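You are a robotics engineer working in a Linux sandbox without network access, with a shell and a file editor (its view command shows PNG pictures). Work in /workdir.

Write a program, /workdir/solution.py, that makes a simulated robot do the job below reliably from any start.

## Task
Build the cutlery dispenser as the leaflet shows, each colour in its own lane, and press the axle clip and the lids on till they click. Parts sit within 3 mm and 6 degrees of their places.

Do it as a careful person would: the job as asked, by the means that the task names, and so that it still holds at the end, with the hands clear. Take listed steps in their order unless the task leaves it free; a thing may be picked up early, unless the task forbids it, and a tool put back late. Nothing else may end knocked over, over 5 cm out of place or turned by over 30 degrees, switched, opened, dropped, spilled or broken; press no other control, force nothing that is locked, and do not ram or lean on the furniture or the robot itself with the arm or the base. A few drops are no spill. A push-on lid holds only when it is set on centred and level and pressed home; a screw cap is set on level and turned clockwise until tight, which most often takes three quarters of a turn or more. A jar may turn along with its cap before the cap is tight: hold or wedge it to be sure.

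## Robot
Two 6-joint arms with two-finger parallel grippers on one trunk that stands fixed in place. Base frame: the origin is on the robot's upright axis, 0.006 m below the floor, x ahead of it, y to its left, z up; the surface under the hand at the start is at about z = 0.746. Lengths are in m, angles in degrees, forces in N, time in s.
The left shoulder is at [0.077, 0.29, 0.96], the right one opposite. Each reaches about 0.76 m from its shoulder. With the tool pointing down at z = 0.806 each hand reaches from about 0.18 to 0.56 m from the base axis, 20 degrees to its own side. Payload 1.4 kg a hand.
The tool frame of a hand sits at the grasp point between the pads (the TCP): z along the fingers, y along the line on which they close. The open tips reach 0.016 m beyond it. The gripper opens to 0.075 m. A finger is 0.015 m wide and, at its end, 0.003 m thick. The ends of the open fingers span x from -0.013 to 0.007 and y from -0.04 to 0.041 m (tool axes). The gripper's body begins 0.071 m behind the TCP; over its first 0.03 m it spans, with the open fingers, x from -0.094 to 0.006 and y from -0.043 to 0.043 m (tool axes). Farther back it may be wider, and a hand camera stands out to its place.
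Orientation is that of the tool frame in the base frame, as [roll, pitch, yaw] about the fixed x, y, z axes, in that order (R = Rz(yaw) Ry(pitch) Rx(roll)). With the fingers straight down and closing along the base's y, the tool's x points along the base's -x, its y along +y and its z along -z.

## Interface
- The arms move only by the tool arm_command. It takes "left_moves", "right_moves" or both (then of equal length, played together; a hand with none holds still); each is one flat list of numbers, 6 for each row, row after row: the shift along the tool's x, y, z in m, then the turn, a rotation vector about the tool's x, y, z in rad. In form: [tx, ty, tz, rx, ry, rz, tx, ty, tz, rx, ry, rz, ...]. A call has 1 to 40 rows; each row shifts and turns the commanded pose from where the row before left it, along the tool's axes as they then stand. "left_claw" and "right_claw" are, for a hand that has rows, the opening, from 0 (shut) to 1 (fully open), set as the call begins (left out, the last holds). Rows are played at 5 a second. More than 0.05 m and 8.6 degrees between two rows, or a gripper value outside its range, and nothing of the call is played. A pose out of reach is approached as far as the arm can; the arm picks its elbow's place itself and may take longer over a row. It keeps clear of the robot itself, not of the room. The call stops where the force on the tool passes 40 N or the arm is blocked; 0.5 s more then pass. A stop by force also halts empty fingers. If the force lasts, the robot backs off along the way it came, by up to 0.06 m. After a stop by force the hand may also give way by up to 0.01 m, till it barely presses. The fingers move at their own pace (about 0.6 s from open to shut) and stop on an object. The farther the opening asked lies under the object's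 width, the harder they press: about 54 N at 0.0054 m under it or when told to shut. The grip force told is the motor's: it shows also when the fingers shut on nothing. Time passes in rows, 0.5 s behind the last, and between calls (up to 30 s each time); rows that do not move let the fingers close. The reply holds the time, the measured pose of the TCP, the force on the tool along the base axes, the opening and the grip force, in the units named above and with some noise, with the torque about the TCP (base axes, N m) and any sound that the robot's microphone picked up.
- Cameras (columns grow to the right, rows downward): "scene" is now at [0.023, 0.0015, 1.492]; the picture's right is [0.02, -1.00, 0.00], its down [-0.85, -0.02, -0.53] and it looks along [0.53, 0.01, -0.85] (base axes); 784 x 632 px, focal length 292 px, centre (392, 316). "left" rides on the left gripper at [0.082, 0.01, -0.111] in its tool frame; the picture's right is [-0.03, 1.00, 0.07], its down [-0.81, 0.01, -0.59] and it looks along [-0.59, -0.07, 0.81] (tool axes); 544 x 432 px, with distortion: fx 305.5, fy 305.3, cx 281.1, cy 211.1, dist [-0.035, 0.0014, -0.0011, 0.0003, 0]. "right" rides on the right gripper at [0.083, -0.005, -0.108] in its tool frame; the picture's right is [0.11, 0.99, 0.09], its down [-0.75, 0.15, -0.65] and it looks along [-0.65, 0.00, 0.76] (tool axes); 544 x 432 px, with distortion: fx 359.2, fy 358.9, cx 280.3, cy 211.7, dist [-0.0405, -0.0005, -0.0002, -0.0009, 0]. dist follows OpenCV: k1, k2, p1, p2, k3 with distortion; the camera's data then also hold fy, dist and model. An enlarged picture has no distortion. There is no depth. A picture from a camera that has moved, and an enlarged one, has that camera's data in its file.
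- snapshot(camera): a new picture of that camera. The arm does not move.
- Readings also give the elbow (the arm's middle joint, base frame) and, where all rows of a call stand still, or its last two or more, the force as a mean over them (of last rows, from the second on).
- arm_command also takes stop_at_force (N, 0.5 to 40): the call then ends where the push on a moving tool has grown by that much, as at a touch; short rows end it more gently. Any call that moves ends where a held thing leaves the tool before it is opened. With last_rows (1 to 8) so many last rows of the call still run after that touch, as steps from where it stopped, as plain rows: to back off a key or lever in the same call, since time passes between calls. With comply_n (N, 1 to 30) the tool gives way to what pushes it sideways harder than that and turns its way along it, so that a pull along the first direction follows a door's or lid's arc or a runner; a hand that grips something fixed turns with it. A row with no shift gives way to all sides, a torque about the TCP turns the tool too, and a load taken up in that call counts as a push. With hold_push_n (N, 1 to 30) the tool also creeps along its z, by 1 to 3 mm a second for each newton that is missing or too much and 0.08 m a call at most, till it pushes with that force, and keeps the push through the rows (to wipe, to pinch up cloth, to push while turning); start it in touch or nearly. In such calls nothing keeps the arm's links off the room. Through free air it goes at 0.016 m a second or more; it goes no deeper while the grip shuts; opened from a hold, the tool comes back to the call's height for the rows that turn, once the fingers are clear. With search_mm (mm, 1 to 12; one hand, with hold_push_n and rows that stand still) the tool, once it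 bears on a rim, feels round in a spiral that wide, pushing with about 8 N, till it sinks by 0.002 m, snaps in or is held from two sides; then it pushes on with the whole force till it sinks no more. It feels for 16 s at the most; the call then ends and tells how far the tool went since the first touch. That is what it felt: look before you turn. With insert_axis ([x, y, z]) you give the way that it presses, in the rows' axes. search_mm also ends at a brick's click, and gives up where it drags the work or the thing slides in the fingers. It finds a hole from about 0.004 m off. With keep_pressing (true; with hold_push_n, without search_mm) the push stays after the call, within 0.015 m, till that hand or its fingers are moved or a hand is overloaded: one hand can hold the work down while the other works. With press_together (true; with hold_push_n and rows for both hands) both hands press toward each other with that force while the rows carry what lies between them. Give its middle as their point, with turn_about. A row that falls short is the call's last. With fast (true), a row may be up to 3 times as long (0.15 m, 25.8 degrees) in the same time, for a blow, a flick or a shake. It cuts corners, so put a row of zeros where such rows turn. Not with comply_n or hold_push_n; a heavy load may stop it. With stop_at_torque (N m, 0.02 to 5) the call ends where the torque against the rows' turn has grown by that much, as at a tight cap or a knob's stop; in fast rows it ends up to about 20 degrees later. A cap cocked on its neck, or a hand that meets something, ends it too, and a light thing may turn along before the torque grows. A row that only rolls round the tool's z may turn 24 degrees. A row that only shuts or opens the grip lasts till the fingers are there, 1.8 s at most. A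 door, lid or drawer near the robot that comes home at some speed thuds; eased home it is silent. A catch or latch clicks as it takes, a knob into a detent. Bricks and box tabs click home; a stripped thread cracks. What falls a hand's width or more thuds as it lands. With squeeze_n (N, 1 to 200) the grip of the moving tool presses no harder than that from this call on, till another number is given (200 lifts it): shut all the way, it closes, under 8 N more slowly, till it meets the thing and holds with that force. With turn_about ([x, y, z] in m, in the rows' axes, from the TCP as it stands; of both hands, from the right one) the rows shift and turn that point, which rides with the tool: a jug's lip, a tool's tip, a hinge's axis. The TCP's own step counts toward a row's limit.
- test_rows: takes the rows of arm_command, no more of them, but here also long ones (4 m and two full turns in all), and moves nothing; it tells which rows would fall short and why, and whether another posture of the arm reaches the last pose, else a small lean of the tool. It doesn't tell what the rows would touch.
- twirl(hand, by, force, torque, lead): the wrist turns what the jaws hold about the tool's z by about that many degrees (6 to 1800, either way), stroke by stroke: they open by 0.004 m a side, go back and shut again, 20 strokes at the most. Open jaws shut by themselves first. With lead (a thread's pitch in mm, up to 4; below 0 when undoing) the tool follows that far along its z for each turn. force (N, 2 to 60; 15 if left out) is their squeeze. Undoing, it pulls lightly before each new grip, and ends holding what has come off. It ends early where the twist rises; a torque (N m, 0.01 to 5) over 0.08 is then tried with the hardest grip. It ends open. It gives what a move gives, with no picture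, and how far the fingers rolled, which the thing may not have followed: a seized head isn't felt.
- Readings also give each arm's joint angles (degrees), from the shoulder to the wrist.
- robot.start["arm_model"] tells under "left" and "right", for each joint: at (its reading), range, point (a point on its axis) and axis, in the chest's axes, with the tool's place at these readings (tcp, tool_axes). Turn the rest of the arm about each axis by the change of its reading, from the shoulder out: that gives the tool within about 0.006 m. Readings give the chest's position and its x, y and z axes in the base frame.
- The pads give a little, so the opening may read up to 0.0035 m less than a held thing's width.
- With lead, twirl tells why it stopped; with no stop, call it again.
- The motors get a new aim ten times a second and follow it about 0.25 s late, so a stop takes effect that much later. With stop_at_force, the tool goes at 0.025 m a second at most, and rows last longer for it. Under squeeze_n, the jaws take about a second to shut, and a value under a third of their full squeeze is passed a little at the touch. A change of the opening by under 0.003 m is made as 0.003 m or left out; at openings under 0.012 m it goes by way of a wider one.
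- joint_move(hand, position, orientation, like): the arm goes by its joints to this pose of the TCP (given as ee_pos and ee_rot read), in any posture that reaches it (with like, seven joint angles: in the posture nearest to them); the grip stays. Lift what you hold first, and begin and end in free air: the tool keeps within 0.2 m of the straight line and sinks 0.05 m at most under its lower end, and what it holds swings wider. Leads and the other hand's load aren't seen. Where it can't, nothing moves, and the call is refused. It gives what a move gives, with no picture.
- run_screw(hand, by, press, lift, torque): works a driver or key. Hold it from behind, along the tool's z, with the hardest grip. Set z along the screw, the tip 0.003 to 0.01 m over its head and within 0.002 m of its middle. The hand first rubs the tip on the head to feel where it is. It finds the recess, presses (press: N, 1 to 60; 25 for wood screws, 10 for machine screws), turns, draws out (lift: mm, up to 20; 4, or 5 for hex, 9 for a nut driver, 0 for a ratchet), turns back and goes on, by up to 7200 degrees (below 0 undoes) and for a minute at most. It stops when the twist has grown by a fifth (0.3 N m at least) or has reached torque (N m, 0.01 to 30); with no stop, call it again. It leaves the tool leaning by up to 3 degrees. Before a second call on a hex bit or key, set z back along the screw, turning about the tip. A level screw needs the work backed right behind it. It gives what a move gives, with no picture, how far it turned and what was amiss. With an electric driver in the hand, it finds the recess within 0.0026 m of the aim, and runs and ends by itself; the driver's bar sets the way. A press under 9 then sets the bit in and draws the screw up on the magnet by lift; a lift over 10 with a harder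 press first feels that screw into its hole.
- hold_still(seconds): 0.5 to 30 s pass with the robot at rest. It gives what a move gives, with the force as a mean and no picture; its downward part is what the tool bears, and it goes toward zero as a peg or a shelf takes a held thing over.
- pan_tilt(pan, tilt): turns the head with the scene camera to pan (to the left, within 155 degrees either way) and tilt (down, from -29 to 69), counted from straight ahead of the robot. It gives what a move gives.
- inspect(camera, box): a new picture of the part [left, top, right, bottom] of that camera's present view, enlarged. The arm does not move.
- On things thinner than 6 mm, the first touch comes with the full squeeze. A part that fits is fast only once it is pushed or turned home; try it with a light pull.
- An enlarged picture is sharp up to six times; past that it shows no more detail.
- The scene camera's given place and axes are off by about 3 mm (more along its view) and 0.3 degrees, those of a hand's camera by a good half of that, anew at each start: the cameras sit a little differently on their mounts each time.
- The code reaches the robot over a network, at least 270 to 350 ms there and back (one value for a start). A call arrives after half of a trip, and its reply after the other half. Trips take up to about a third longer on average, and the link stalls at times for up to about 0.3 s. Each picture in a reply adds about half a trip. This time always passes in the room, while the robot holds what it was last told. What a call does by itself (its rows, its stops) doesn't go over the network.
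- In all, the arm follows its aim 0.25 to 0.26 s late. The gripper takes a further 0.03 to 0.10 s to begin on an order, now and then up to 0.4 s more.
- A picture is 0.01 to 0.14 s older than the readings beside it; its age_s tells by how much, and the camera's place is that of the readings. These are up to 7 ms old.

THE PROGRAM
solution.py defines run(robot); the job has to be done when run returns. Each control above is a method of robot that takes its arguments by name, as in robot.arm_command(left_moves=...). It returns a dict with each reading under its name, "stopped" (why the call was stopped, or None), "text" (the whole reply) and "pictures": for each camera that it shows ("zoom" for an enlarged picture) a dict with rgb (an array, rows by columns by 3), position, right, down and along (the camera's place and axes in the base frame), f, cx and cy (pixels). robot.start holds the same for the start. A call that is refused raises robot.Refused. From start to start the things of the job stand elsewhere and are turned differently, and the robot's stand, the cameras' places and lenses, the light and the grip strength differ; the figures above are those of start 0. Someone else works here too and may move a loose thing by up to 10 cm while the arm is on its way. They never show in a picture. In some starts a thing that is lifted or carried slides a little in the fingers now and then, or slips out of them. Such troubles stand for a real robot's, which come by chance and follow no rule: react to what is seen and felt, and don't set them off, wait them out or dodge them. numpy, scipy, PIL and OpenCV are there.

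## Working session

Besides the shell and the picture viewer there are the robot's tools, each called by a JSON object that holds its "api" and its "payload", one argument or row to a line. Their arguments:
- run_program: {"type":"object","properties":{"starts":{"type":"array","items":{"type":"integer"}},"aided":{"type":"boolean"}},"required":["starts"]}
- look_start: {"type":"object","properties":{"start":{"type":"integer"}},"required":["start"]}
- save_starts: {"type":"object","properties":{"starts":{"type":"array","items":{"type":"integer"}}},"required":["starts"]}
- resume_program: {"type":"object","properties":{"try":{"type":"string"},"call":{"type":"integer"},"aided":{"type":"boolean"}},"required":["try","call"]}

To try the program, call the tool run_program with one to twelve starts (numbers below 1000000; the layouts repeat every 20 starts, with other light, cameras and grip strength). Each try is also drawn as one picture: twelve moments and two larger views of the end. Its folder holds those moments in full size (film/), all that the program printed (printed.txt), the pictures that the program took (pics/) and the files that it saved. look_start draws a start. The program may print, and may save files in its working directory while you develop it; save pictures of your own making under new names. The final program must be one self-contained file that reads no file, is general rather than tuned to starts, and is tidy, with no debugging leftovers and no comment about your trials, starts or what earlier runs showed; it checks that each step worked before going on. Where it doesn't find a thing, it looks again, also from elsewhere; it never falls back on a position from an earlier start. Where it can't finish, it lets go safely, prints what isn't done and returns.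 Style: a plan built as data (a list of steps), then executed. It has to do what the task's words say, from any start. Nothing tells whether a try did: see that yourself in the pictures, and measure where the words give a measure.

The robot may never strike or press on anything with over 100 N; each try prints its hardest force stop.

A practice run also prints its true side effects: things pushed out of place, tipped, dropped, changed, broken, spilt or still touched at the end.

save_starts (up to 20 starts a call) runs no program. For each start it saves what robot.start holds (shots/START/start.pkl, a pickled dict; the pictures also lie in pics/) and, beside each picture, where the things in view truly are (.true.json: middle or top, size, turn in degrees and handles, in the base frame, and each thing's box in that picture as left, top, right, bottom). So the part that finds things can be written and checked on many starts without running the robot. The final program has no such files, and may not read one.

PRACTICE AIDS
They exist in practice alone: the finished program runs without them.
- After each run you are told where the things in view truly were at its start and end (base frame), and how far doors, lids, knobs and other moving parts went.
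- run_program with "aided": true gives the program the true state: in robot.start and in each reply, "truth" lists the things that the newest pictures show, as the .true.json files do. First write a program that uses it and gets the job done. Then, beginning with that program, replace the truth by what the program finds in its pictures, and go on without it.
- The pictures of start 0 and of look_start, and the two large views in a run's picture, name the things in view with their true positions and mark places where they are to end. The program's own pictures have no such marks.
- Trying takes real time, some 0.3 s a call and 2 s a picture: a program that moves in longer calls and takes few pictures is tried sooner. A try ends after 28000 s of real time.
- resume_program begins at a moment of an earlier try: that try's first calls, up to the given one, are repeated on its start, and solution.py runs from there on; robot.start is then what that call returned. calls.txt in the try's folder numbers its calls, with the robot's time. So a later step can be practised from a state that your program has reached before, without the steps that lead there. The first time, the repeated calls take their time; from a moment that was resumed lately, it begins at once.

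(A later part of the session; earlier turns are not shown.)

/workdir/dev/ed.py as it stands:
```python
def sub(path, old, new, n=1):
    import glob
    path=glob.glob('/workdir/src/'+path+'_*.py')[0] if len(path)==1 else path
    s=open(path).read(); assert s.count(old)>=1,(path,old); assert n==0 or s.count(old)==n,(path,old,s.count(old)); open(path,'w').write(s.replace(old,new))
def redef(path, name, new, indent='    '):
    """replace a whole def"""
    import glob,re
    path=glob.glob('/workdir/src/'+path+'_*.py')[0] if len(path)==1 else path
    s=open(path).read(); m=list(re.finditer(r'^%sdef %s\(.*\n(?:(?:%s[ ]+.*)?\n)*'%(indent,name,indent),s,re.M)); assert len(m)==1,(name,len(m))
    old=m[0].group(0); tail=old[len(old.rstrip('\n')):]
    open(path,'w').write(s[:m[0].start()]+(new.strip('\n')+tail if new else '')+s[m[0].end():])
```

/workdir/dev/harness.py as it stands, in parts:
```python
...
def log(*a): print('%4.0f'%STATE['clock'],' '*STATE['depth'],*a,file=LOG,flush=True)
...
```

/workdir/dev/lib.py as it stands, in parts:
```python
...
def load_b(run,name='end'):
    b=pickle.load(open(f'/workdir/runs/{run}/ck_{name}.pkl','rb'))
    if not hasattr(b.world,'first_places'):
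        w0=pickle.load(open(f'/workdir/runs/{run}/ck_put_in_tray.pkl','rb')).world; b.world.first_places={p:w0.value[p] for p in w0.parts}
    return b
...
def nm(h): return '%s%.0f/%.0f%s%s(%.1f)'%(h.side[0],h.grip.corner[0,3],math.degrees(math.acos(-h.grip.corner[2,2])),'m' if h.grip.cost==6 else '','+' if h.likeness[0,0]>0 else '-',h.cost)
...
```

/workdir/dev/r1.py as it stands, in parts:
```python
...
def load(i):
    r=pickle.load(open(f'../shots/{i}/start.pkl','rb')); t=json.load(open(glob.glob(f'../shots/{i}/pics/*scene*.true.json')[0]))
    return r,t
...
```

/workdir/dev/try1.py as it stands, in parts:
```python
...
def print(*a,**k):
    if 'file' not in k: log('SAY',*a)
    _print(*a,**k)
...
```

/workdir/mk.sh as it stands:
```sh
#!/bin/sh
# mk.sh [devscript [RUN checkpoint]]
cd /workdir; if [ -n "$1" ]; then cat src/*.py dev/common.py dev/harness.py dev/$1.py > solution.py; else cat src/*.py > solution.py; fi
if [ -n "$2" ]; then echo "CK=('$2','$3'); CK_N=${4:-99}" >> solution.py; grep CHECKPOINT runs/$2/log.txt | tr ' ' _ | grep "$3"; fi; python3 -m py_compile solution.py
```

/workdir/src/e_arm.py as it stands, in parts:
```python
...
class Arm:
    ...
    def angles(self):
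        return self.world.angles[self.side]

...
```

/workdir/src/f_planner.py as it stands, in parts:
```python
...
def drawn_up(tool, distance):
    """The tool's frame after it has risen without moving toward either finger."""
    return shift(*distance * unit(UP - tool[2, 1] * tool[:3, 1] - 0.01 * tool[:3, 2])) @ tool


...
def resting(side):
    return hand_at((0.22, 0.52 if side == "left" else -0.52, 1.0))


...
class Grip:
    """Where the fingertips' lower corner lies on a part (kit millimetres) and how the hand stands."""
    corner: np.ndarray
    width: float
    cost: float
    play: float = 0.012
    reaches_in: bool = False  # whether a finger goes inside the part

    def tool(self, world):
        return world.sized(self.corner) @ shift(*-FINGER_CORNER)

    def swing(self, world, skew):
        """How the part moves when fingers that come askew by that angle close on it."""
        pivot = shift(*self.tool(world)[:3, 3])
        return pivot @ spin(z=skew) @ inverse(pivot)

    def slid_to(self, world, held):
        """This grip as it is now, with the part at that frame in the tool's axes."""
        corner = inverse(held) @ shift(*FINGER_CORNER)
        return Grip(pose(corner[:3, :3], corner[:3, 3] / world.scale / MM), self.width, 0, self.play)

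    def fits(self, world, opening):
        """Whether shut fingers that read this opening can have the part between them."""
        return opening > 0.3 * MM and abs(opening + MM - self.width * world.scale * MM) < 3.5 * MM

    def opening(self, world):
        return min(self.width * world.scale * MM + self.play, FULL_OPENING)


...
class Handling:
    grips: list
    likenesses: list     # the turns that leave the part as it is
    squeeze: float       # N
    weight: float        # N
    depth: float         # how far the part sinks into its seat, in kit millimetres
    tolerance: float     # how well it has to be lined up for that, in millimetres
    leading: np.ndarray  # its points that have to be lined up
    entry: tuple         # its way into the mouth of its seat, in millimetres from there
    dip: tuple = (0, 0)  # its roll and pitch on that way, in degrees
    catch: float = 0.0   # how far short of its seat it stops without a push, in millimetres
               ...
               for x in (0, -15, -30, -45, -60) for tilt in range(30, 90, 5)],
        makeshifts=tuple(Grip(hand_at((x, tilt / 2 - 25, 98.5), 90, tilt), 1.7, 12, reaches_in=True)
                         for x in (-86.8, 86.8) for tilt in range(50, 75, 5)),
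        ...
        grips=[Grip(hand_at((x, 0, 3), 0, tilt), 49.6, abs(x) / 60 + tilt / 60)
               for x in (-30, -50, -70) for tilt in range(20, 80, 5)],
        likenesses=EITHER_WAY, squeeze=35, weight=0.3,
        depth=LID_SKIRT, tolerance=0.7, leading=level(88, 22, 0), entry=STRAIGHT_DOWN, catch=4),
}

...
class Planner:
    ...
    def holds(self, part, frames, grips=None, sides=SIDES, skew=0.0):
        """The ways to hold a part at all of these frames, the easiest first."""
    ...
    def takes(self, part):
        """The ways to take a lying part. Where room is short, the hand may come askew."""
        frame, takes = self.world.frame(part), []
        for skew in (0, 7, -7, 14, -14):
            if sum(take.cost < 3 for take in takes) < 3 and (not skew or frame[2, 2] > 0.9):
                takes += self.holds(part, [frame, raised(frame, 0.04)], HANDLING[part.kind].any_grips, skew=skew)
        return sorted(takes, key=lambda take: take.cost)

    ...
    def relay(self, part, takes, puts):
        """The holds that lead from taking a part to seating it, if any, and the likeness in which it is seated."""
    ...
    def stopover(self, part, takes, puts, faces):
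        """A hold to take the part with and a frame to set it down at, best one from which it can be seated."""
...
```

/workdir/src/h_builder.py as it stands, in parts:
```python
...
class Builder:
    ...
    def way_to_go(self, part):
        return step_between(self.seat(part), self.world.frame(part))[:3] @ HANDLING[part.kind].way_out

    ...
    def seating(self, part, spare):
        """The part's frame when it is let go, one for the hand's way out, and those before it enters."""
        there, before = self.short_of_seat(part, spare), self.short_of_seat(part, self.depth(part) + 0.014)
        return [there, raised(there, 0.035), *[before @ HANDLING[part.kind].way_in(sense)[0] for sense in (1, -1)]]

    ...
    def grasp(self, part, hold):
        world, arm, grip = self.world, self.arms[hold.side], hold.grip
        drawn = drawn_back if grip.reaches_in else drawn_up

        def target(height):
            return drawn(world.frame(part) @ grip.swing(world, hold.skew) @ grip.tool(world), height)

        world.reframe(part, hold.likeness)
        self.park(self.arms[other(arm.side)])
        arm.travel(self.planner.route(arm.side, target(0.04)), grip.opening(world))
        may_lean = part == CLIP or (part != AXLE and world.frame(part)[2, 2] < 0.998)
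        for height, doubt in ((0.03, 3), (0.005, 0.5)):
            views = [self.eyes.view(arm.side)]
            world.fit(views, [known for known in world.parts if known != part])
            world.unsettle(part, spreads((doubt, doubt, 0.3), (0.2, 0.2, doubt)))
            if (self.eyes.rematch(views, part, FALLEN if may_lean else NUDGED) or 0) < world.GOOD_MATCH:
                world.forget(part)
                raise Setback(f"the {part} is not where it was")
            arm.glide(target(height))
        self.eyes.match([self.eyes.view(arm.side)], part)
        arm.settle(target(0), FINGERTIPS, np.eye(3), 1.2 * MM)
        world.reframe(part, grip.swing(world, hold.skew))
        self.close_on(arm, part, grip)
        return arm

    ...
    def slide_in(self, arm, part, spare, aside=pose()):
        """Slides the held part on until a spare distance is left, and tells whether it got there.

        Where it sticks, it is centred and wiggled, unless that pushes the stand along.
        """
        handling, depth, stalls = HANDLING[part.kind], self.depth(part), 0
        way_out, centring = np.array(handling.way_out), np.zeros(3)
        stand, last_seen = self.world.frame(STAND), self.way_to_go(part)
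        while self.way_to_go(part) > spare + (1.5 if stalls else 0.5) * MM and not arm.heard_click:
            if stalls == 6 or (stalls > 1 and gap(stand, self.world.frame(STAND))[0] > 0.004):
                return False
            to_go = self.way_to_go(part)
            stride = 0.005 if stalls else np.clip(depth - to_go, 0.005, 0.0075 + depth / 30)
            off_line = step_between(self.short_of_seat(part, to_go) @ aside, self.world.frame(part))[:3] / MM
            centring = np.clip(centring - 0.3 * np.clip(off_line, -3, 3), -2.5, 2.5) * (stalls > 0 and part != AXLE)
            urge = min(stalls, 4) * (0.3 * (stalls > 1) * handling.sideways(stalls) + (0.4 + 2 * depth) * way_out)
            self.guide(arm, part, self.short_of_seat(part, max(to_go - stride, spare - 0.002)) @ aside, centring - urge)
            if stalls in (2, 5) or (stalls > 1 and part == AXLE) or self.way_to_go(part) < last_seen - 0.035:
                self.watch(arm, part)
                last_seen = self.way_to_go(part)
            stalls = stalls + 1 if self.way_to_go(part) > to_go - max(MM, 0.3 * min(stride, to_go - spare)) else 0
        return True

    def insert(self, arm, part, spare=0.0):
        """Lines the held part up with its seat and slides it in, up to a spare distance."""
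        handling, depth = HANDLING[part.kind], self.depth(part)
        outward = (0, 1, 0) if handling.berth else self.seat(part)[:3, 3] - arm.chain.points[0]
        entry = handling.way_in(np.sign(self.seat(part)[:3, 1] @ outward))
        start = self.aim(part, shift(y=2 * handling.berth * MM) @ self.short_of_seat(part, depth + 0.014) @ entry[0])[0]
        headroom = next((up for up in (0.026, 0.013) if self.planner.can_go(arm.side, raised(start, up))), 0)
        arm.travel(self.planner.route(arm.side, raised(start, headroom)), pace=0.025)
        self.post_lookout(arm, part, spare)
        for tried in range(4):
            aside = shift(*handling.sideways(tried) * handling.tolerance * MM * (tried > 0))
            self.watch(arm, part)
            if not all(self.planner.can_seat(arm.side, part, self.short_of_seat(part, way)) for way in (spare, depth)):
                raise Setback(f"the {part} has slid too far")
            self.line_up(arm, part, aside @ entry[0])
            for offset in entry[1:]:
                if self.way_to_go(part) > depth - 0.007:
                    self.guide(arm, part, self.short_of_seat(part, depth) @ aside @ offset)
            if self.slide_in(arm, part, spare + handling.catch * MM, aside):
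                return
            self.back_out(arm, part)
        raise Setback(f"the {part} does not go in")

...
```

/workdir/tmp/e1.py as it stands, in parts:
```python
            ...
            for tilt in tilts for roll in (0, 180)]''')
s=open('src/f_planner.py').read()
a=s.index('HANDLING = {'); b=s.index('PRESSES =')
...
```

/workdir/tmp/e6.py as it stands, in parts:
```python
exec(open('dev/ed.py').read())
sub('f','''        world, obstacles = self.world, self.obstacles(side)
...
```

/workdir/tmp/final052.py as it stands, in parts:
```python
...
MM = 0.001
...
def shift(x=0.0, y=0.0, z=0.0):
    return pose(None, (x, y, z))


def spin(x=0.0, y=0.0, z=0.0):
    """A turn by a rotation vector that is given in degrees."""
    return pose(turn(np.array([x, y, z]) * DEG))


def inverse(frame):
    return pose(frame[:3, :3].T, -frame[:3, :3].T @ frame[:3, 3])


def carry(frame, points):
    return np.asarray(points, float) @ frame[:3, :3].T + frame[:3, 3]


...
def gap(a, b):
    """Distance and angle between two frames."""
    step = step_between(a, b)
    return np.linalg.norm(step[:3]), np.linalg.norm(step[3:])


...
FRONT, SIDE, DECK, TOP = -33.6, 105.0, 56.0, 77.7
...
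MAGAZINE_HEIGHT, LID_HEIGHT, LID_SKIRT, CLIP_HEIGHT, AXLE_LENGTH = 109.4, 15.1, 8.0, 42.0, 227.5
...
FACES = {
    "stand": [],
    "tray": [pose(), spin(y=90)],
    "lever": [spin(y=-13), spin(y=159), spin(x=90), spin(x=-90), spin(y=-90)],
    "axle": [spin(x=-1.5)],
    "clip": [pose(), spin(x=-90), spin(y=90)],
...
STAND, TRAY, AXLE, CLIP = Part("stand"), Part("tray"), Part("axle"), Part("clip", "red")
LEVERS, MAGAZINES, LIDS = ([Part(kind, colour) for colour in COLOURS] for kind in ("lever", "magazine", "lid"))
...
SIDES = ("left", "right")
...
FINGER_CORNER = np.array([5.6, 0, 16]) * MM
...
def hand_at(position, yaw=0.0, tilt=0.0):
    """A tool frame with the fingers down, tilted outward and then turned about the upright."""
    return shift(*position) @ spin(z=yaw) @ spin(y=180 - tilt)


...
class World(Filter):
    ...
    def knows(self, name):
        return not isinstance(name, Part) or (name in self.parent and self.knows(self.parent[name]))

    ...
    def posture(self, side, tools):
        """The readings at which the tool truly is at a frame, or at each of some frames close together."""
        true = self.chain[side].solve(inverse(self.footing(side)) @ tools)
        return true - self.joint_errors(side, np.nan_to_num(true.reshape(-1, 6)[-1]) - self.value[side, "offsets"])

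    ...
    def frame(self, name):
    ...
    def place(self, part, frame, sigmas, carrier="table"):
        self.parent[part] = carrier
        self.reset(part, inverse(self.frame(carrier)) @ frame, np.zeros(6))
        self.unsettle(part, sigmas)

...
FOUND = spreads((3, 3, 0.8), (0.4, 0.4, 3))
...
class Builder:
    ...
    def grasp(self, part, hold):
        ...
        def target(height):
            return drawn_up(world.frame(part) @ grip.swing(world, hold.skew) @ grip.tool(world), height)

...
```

```bash
cd /workdir && d=$(ls -d runs/* | tail -1); echo $d; grep -v ' fit ' $d/log.txt | cut -c1-150 | head -44
```

```text
runs/057_start167
   0  CHECKPOINT put_in_green magazine call 534
   0  put_in green magazine
   0   fetch green magazine
   0    take_stock
   0    grasp green magazine left 7.3 grip([-87.  10.  98.] z[ 0.    0.94 -0.34] c12.0)
 995     mv l 19  err [-0.2  0.8 -2.7  2.2 -0.   0.6] F [ 0. -1.  1.] 
 997     mv l 1  err [-0.1 -0.6 -1.4  0.8 -0.   0.2] F [-7.  1.  0.] 
 999     mv l 3  err [ 0.1 -0.5 -0.8  0.8 -0.  -0.1] F [ 6. -3. -1.] 
1002      mv l 2  err [-0.  -0.1 -0.3  0.2  0.4 -0.4] F [ 5. -2. -1.] 
1003      mv l 2  err [ 0.  -0.1  0.1 -0.   0.2 -0.1] F [ 5. -2. -2.] 
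1003     settled 0.93
1003     close_on left green magazine grip([-87.  10.  98.] z[ 0.    0.94 -0.34] c12.0)
1004      fingers (0, 200) 0.0 42.2
1006      fingers (np.float64(0.013604502708437115),) 0.014 0.2
1006  SAY put in the green magazine: the fingers missed the green magazine
1006  recover
1008   mv l 6 T0 err [-0.1  0.4 -1.   0.2 -0.  -0.1] F [-0. -0. -2.] 
1008  put_in green magazine
1008   fetch green magazine
1008    take_stock
1014     mv l 17  err [ 0.1  0.3 -0.4  0.1 -0.1  0.5] F [3. 2. 2.] 
1014     seek_in_seat green magazine
1014    grasp green magazine left 8.8 grip([-87.  10.  98.] z[ 0.    0.94 -0.34] c12.0)
1029     mv l 18  err [-0.1 -1.5  1.7 -1.1 -0.   0. ] F [-1.  1.  1.] 
1031     mv l 2  err [-0.   0.4 -0.4  0.1 -0.3  0. ] F [-6.  1.  0.] 
1034     mv l 4  err [-0.3 -0.3 -0.1  0.4 -0.1 -0.1] F [ 8. -3. -2.] 
1036      mv l 2  err [-0.   0.2 -0.5  0.3  0.2  0. ] F [-3.  1.  1.] 
1038      mv l 2  err [ 0.   0.  -0.  -0.   0.4  0. ] F [-1.  0.  2.] 
1039      mv l 2  err [-0.  -0.   0.  -0.1 -0.2 -0.3] F [-4.  0.  1.] 
1039     settled 0.62
1039     close_on left green magazine grip([-87.  10.  98.] z[ 0.    0.94 -0.34] c12.0)
1040      fingers (0, 200) 0.0 42.4
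1042      fingers (np.float64(0.013604603120525855),) 0.014 0.1
1042  SAY put in the green magazine: the fingers missed the green magazine
1042  recover
1044   mv l 6 T0 err [-0.1  0.5 -0.7  0.2  0.  -0.1] F [-1.  0. -2.] 
1044  put_in green magazine
1044   fetch green magazine
1044    take_stock
1050     mv l 16  err [ 0.1  0.4 -0.2  0.3 -0.3  0.3] F [3. 2. 1.] 
1050     seek_in_seat green magazine
1050    grasp green magazine left 11.1 grip([-87.  10.  98.] z[ 0.    0.94 -0.34] c12.0)
1066     mv l 18  err [-0.   1.9 -3.   1.8  0.   0.2] F [ 4. -1. -0.] 
1066  SAY put in the green magazine: the left arm does not reach
```

```bash
cd /workdir && grep -E 'fit #[0-9]+ green mag' runs/057_start167/log.txt | cut -c1-90 | head -20; python3 - <<'E'
exec(open('/workdir/dev/lib.py').read())
p=MAGAZINES[0]
for f in sorted(glob.glob('runs/057_start167/v/*_0.pkl')):
    n,w=pickle.load(open(f,'rb'))
    if w.knows(p): F=w.frame(p); print(f[-9:-6],(carry(F,np.array([[-87,0,109],[87,0,109]])*MM*w.scale)*1000).round(1).ravel(), 'tip',(carry(inverse(F)@w.frame('left'),FINGER_CORNER)/MM/w.scale).round(1))
E
./vw 057_start167 3 520 2 3 4 >/dev/null
```

```text
 995     fit #2 green mag 0.80 (l0.81/127) d4.0 a0.3
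 995     fit #2 green mag 0.82 (l0.83/126) d4.2 a3.9
 997     fit #3 green mag 0.81 (l0.82/124) d0.4 a0.2
 997     fit #3 green mag 0.84 (l0.85/124) d2.8 a4.0
 999     fit #4 green mag 0.36 (l0.30/127) d0.0 a0.0
1029     fit #13 green mag 0.60 (l0.61/132) d7.3 a0.7
1029     fit #13 green mag 0.82 (l0.82/133) d7.9 a3.9
1031     fit #14 green mag 0.67 (l0.67/126) d2.8 a1.8
1031     fit #14 green mag 0.84 (l0.85/127) d3.1 a0.7
1034     fit #15 green mag 0.44 (l0.38/118) d0.0 a0.0
1050     fit #22 green mag 0.82 (s0.82/766) d4.1 a0.2
1066     fit #24 green mag 0.56 (l0.55/132) d8.0 a0.7
1066     fit #24 green mag 0.81 (l0.81/132) d8.7 a3.6
001 [386.9 272.9 778.5 549.4 296.4 778. ] tip [-231.6  207.2 -175.6]
002 [549.2 296.3 778.3 386.7 272.8 778.8] tip [-86.5 -20.6 119.5]
003 [552.2 295.5 778.1 389.6 272.8 778.8] tip [-82.   -6.6 115.7]
004 [552.5 295.6 778.5 389.8 272.9 779.4] tip [-84.8  13.2  99.7]
011 [391.3 277.5 773.7 552.  311.2 773.7] tip [-219.   222.9 -181.4]
013 [550.6 309.1 776.5 389.7 276.3 776.9] tip [-85.4 -20.6 118.6]
014 [555.4 303.3 779.2 394.3 272.2 786. ] tip [-86.7 -19.5 117. ]
015 [557.9 301.8 781.1 396.7 271.2 786.7] tip [-87.2   8.2 103.7]
022 [393.6 279.4 773.7 552.7 319.9 773.7] tip [-208.5  224.1 -186.6]
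024 [551.  318.2 776.6 391.8 277.8 777. ] tip [-87.6 -29.1 118.7]
```

View /workdir/tmp/m.jpg

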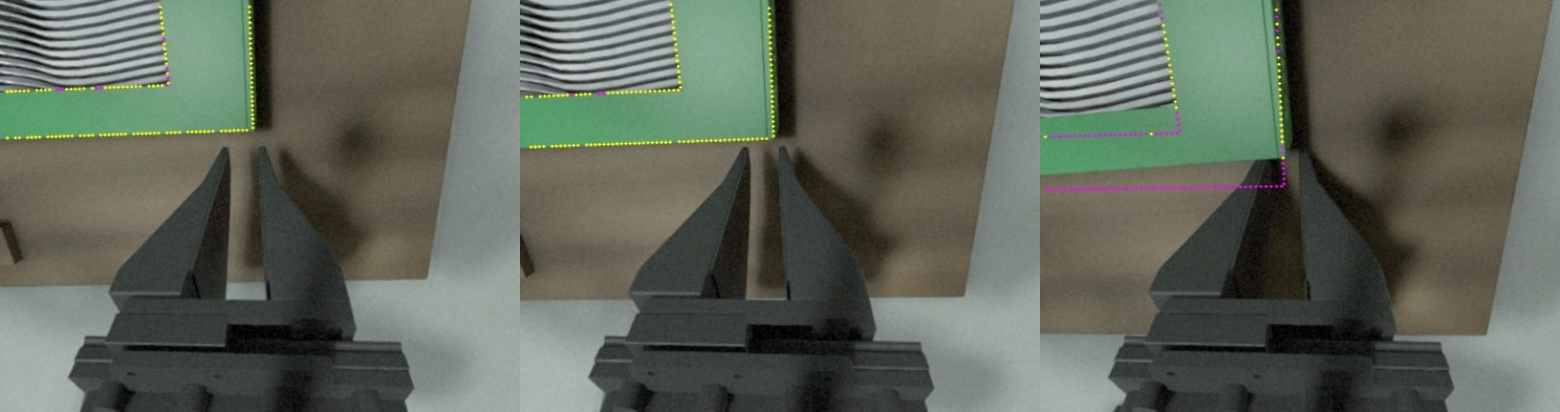

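```bash
cd /workdir && python3 - <<'E'
exec(open('dev/ed.py').read())
s=open('src/f_planner.py').read(); i=s.index('        makeshifts=tuple(Grip(hand_at((x, tilt / 2'); j=s.index('        likenesses',i)
open('src/f_planner.py','w').write(s[:i]+s[j:])
sub('f','''    reaches_in: bool = False  # whether a finger goes inside the part
''','')
sub('h','''        drawn = drawn_back if grip.reaches_in else drawn_up
''','')
sub('h','return drawn(world','return drawn_up(world')
E
cat > dev/drag.py <<'E'
exec(open('/workdir/dev/lib.py').read())
for run in sorted(sum([glob.glob('/workdir/runs/%s*'%p) for p in sys.argv[1:]],[])):
    L=open(run+'/log.txt').read()
    if 'thread_axle' not in L: continue
    seg=L.split('CHECKPOINT thread_axle')[1].split('CHECKPOINT')[0]; ns=sorted({int(x) for x in re.findall(r'fit #(\d+)',seg)})
    out=[]; last=None; first=None
    for n in ns:
        w=pickle.load(open(sorted(glob.glob(run+'/v/%03d_*.pkl'%n))[-1],'rb'))[1]
        if not w.knows(AXLE) or not w.knows(STAND): continue
        S=w.frame(STAND); tip=(carry(inverse(S)@w.frame(AXLE),[0,AXLE_LENGTH*MM*w.scale,0])[1]/w.scale/MM+SIDE)
        if last is not None and gap(last,S)[0]>.003: out.append('%.0f..%.0f:%.0f'%(lt,tip,gap(last,S)[0]/MM))
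        last,lt=S,tip
        if first is None: first=S
    if out: print(run[-12:],'total %.0f'%(gap(first,last)[0]/MM),*out)
E
python3 dev/drag.py 037 040 041 042 053
```

```text
/037_start99 total 50 -6..1:5 2..-0:19 3..1:4 2..0:17
040_start107 total 6 228..228:3
040_start116 total 14 -0..-1:7 228..227:4
041_start112 total 5 228..227:5
042_start115 total 9 227..227:8
042_start130 total 8 227..227:6
042_start136 total 5 194..226:5
053_start147 total 11 228..227:8
053_start163 total 6 226..227:6
053_start167 total 11 228..228:7
053_start187 total 5 227..227:5
```

```bash
cd /workdir && ls runs/052_start147/pics | grep png | awk -F_ '$1>=242 && $1<=306' | tr '\n' ' '; python3 - <<'E'
import cv2,glob,numpy as np
R='runs/052_start147/pics/'
I=[cv2.resize(cv2.imread(glob.glob(R+'%d_*.png'%n)[0]),(544,432)) for n in (250,251,252,257,290,299)]
cv2.imwrite('tmp/m.jpg',np.vstack([np.hstack(I[:3]),np.hstack(I[3:])]))
E
```

```text
244_right.png 245_left.png 247_right.png 248_left.png 252_right.png 253_left.png 259_right.png 260_left.png 262_right.png 263_left.png 265_right.png 266_left.png 271_right.png 272_left.png 274_right.png 275_left.png 281_right.png 282_left.png 284_right.png 285_left.png 287_right.png 288_left.png 292_right.png 293_left.png 301_right.png 302_left.png 306_right.png Traceback (most recent call last):
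  File "<stdin>", line 3, in <module>
IndexError: list index out of range
```

View /workdir/tmp/m.jpg

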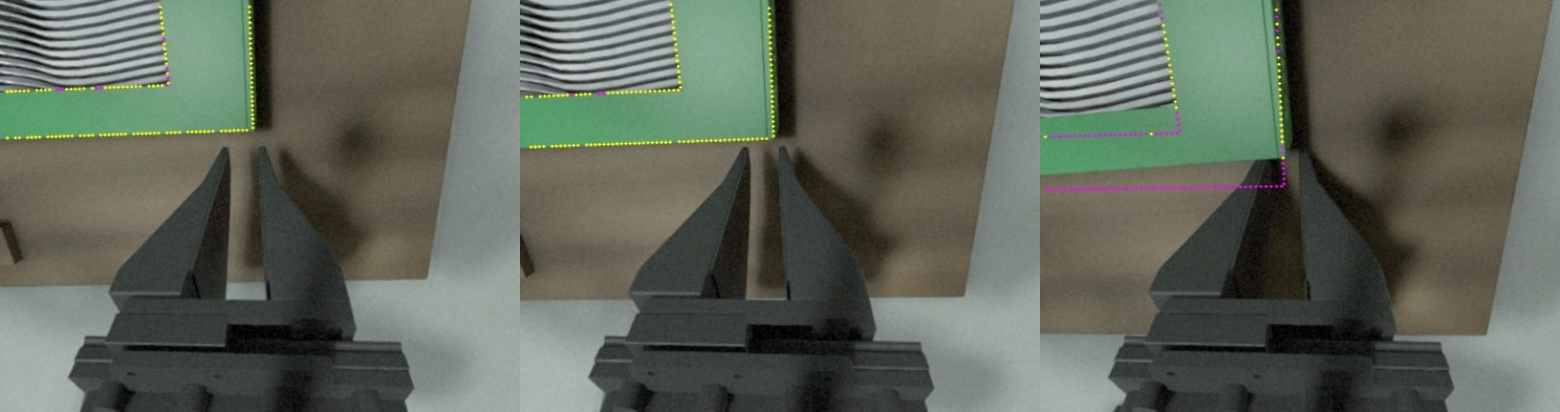

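```bash
cd /workdir && python3 - <<'E'
import cv2,glob,numpy as np
R='runs/052_start147/pics/'
g=lambda n:(255*(cv2.imread(glob.glob(R+'%d_*.png'%n)[0])/255.)**.6).astype(np.uint8)
top=[g(259),g(260)]
cv2.imwrite('tmp/m.jpg',np.hstack(top))
E
```

```text
(no output)
```

View /workdir/tmp/m.jpg

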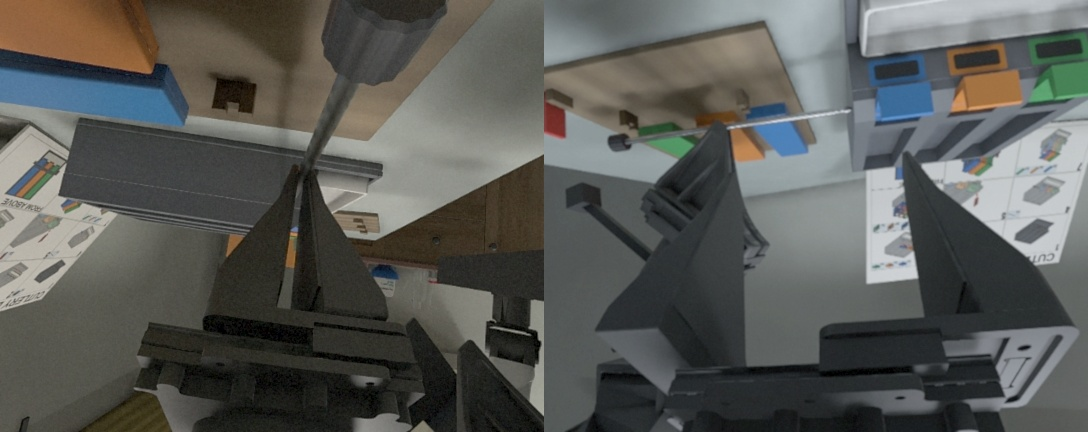

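```bash
cd /workdir && python3 - <<'E'
exec(open('dev/ed.py').read())
sub('h','''            if stalls == 6 or (stalls > 1 and gap(stand, self.world.frame(STAND))[0] > 0.004):''',
'''            if stalls == 6 or min(stalls, 2) * gap(stand, self.world.frame(STAND))[0] > 0.007:''')
sub('h','''            if stalls in (2, 5) or (stalls > 1 and part == AXLE) or self.way_to_go(part) < last_seen - 0.035:''',
'''            unseen = 0.004 if part == AXLE and last_seen > depth - 0.008 else 0.035
            if stalls in (2, 5) or (stalls > 1 and part == AXLE) or self.way_to_go(part) < last_seen - unseen:''')
sub('h','handling.tolerance * MM * (tried > 0))','handling.tolerance * MM * math.sqrt(tried))')
E
awk '$1>1262 && $1<1500' runs/053_start196/log.txt | grep -E 'grasp|watch|back_out|slide_in|SAY|mv . [0-9]+ T|hand_over' | sed -E 's/ +/ /g; s/err \[[^]]*\] //; s/sd .*//' | cut -c1-90 | head -50; echo; awk '$1>775 && $1<806' runs/053_start196/log.txt | grep -E 'watch|found|SEAT|centre|leave' | sed -E 's/ +/ /g; s/sd .*//'
```

```text
1272 mv r 2 T0 F [ 2. 0. -3.] [ -70.8 -199.1 -130.1 -0.4 -0.3 2.5]
1274 mv r 2 T0 F [-1. -0. -3.] [ -72.2 -199.6 -119.8 -0.4 -0.2 2.5]
1275 mv r 3 T0 F [-1. -0. -2.] [ -70.8 -198.7 -98. -0.3 -0.5 2.5]
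1289 watch [-4.4 7.6 52.2 0.2 -0.3 1.8] 
1294 watch [-2.1 0.5 16.7 0.1 -0.4 1.3] 
1306 watch [ 0.7 -2.4 10.4 1.3 -1.2 0.5] 
1317 watch [ 0.2 -0.4 9.6 2.6 -1. 0.3] 
1331 mv r 3 T0 F [-5. -4. -0.] [ 3.4 0.4 10.7 0.8 -0.9 -0.2]
1333 mv r 2 T0 F [-6. -4. 2.] [ 3.2 0.6 10.2 0.7 -0.7 -0.2]
1333 slide_in right orange lid 0.0040 [0. 0. 0.]
1334 mv r 2 T0 F [-5. -4. -0.] [ 3.3 0.7 10. 0.6 -0.6 -0.1]
1336 mv r 2 T1 F [-2. -2. 3.] [ 3.1 0.7 9.5 0.5 -0.6 -0.1]
1338 mv r 2 T3 F [-0. -3. 4.] [ 2.7 0.6 9. 0.5 -0.4 -0. ]
1338 watch [ 4.3 0.8 10.8 0.8 -0.8 -0.2] 
1341 mv r 2 T2 F [-1. -2. 3.] [ 4.4 0.5 10.7 0.7 -0.8 -0.3]
1343 mv r 2 T3 F [-1. -3. 4.] [ 3.5 1.1 10.2 0.8 -0.6 -0.2]
1344 mv r 2 T4 F [2. 2. 6.] [ 1. -1.2 8.7 0.4 0.1 -0.4]
1344 watch [ 1. 0.4 10.4 0.5 -1. -0.4] 
1344 back_out right orange lid
1348 mv r 4 T0 F [-4. -3. -1.] [-2.5 1.7 14. -0.1 0.9 0.5]
1348 watch [-2.5 3.1 16.8 0.1 -0.3 0.5] 
1351 watch [ 0.1 2.9 11.8 0.8 -0.2 0.4] 
1356 watch [-0.1 -1.1 11.6 0.1 -0.3 2.3] 
1368 watch [-1.2 -3.8 14.2 2.8 -0.1 -2. ] 
1382 mv r 2 T0 F [-2. -1. 2.] [ 0.1 0. 12.6 1.8 -0.1 0. ]
1383 mv r 2 T0 F [-3. -2. 4.] [ 2.3 2.1 12. 1.7 -0.6 0.4]
1383 slide_in right orange lid 0.0040 [-0. -1. 0.]
1385 mv r 2 T0 F [-5. -3. 2.] [ 2.2 1.9 12. 1.7 -0.6 0.4]
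1387 mv r 2 T1 F [-2. -1. 3.] [ 2. -0.2 11.4 1.5 -0.5 -0.1]
1388 mv r 2 T2 F [-3. -2. 4.] [ 1.1 -0.3 10.5 1.3 -0.2 -0.1]
1388 watch [-0. 2.4 10.7 1.5 -0.6 -0.4] 
1392 mv r 2 T3 F [-3. -1. 5.] [-0. -3.9 10.1 -0.1 -0.6 -0.8]
1393 mv r 2 T3 F [-1. -2. 6.] [-0.4 0.1 9.7 -0.1 -0.5 0.2]
1395 mv r 2 T4 F [-1. 0. 8.] [ 0.3 -3. 9.9 -0.2 -0.6 -0.4]
1395 watch [ 0.1 -2.1 10.6 0.1 -0.9 -0.2] 
1395 back_out right orange lid
1399 mv r 4 T0 F [-6. -5. -2.] [-1.2 -2.4 14.2 -0.8 0.6 -0.4]
1399 watch [ 3.1 -2.2 16.5 -0.5 -0.1 -0.9] 
1402 watch [-0.4 -3.5 11.5 -0.4 -0.4 -0. ] 
1414 watch [ 0.3 0.6 10.9 0.6 -0.5 0. ] 
1417 mv r 2 T0 F [-1. -1. 2.] [ 0.8 1. 10.5 0.5 -0.6 0.2]
1418 mv r 2 T0 F [-4. -0. 2.] [ 2.2 0.9 9.9 0.3 -0.9 0.1]
1418 slide_in right orange lid 0.0040 [1. 0. 0.]
1420 mv r 2 T0 F [-2. -1. 3.] [ 2. 0.5 9.6 0.2 -0.9 0.1]
1422 mv r 2 T1 F [-4. -3. 2.] [ 1.8 0.4 9.3 0.1 -0.7 0.1]
1424 mv r 2 T2 F [-3. -2. 4.] [ 1.6 0.6 8.8 0.1 -0.7 0.1]
1424 watch [ 2.2 0.5 10.5 0.2 -0.9 -0. ] 
1427 mv r 2 T2 F [-3. -1. 5.] [ 2.6 0.2 10.3 0.1 -0.8 -0.1]
1428 mv r 2 T3 F [-4. -5. 5.] [ 1.6 1.7 9.7 0.1 -0.6 0.1]
1430 mv r 2 T4 F [-2. -0. 6.] [ 1.4 -2.4 9.1 -0.3 -0.5 -0.5]

 792 centre left blue magazine
 792 watch [ 2.1 -0.2 1.3 0.7 -0.8 -0. ] 
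 792 leave left blue magazine
 800 found blue magazine [-9. -4.3 0.7 0.1 -0.7 -0.1]
 800 SEATED blue magazine False [-9. -4.3 0.7 0.1 -0.7 -0.1] 
```

```bash
cd /workdir && python3 - <<'E'
exec(open('dev/ed.py').read())
sub('f','''               for x in (-30, -50, -70) for tilt in range(20, 80, 5)],
''','''               for x in (-30, -50, -70) for tilt in range(20, 80, 5)],
        makeshifts=tuple(Grip(hand_at((x, 0, 4), 0, tilt), 49.6, 14 + abs(x) / 30, play=0.007)
                         for x in (-50, 0, 30, 60) for tilt in range(0, 60, 10)),
''')
E
cat > dev/t.py <<'E'
exec(open('/workdir/dev/lib.py').read())
b=load_b('053_start147','press_on_orange_lid'); p=LIDS[1]; b.planner.whim=0; w=b.world; pl=b.planner
for s in SIDES: w.angles[s]=w.posture(s,resting(s))
for F in (w.frame(p),shift(.015,.006)@w.frame(p)@spin(z=-2)):
    w.place(p,F,FOUND)
    t=time.time(); takes=pl.takes(p); puts=pl.holds(p,b.seating(p,0)); print([nm(h) for h in takes[:8]],len(puts),time.time()-t)
    r=pl.relay(p,takes,[q for q in puts if q.cost<puts[0].cost+6]); print(r and list(map(nm,r[0])),time.time()-t)
    take,f=pl.stopover(p,takes,puts,FACES['lid']); print(nm(take),f[:3,3],f[2,2],time.time()-t)
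E
python3 dev/t.py; ./mk.sh try1; rm -rf runs/04[3-9]_*/pics runs/05[01]_*/pics runs/05[4-7]*/pics runs/04[01]*/pics; df -h . | tail -1
```

```text
['r-30/25-(0.5)', 'r-30/30-(0.5)', 'r-30/35-(0.5)', 'r-30/40-(0.6)', 'r-50/20-(0.6)', 'r-30/45-(0.6)', 'r-50/25-(0.6)', 'r-50/30-(0.7)'] 41 0.36068224906921387
['r-50/45-(0.8)'] 0.36095690727233887
r-30/25-(0.5) [ 0.42 -0.27  0.76] 0.9999648551885022 0.9445590972900391
['r0/40-(7.6)', 'r30/50-(8.3)', 'r0/50-(9.5)', 'r0/40-(9.8)', 'r0/40-(9.8)', 'r30/50-(10.0)', 'r30/50-(10.9)', 'r0/40-(11.0)'] 41 0.97281813621521
['r0/40-(7.6)', 'l-70/45-(0.0)'] 0.9921619892120361
r0/40-(7.6) [ 0.42 -0.27  0.76] 0.9999648551885022 1.5272769927978516
/dev/vda        252G   29G   53G  36% /
```

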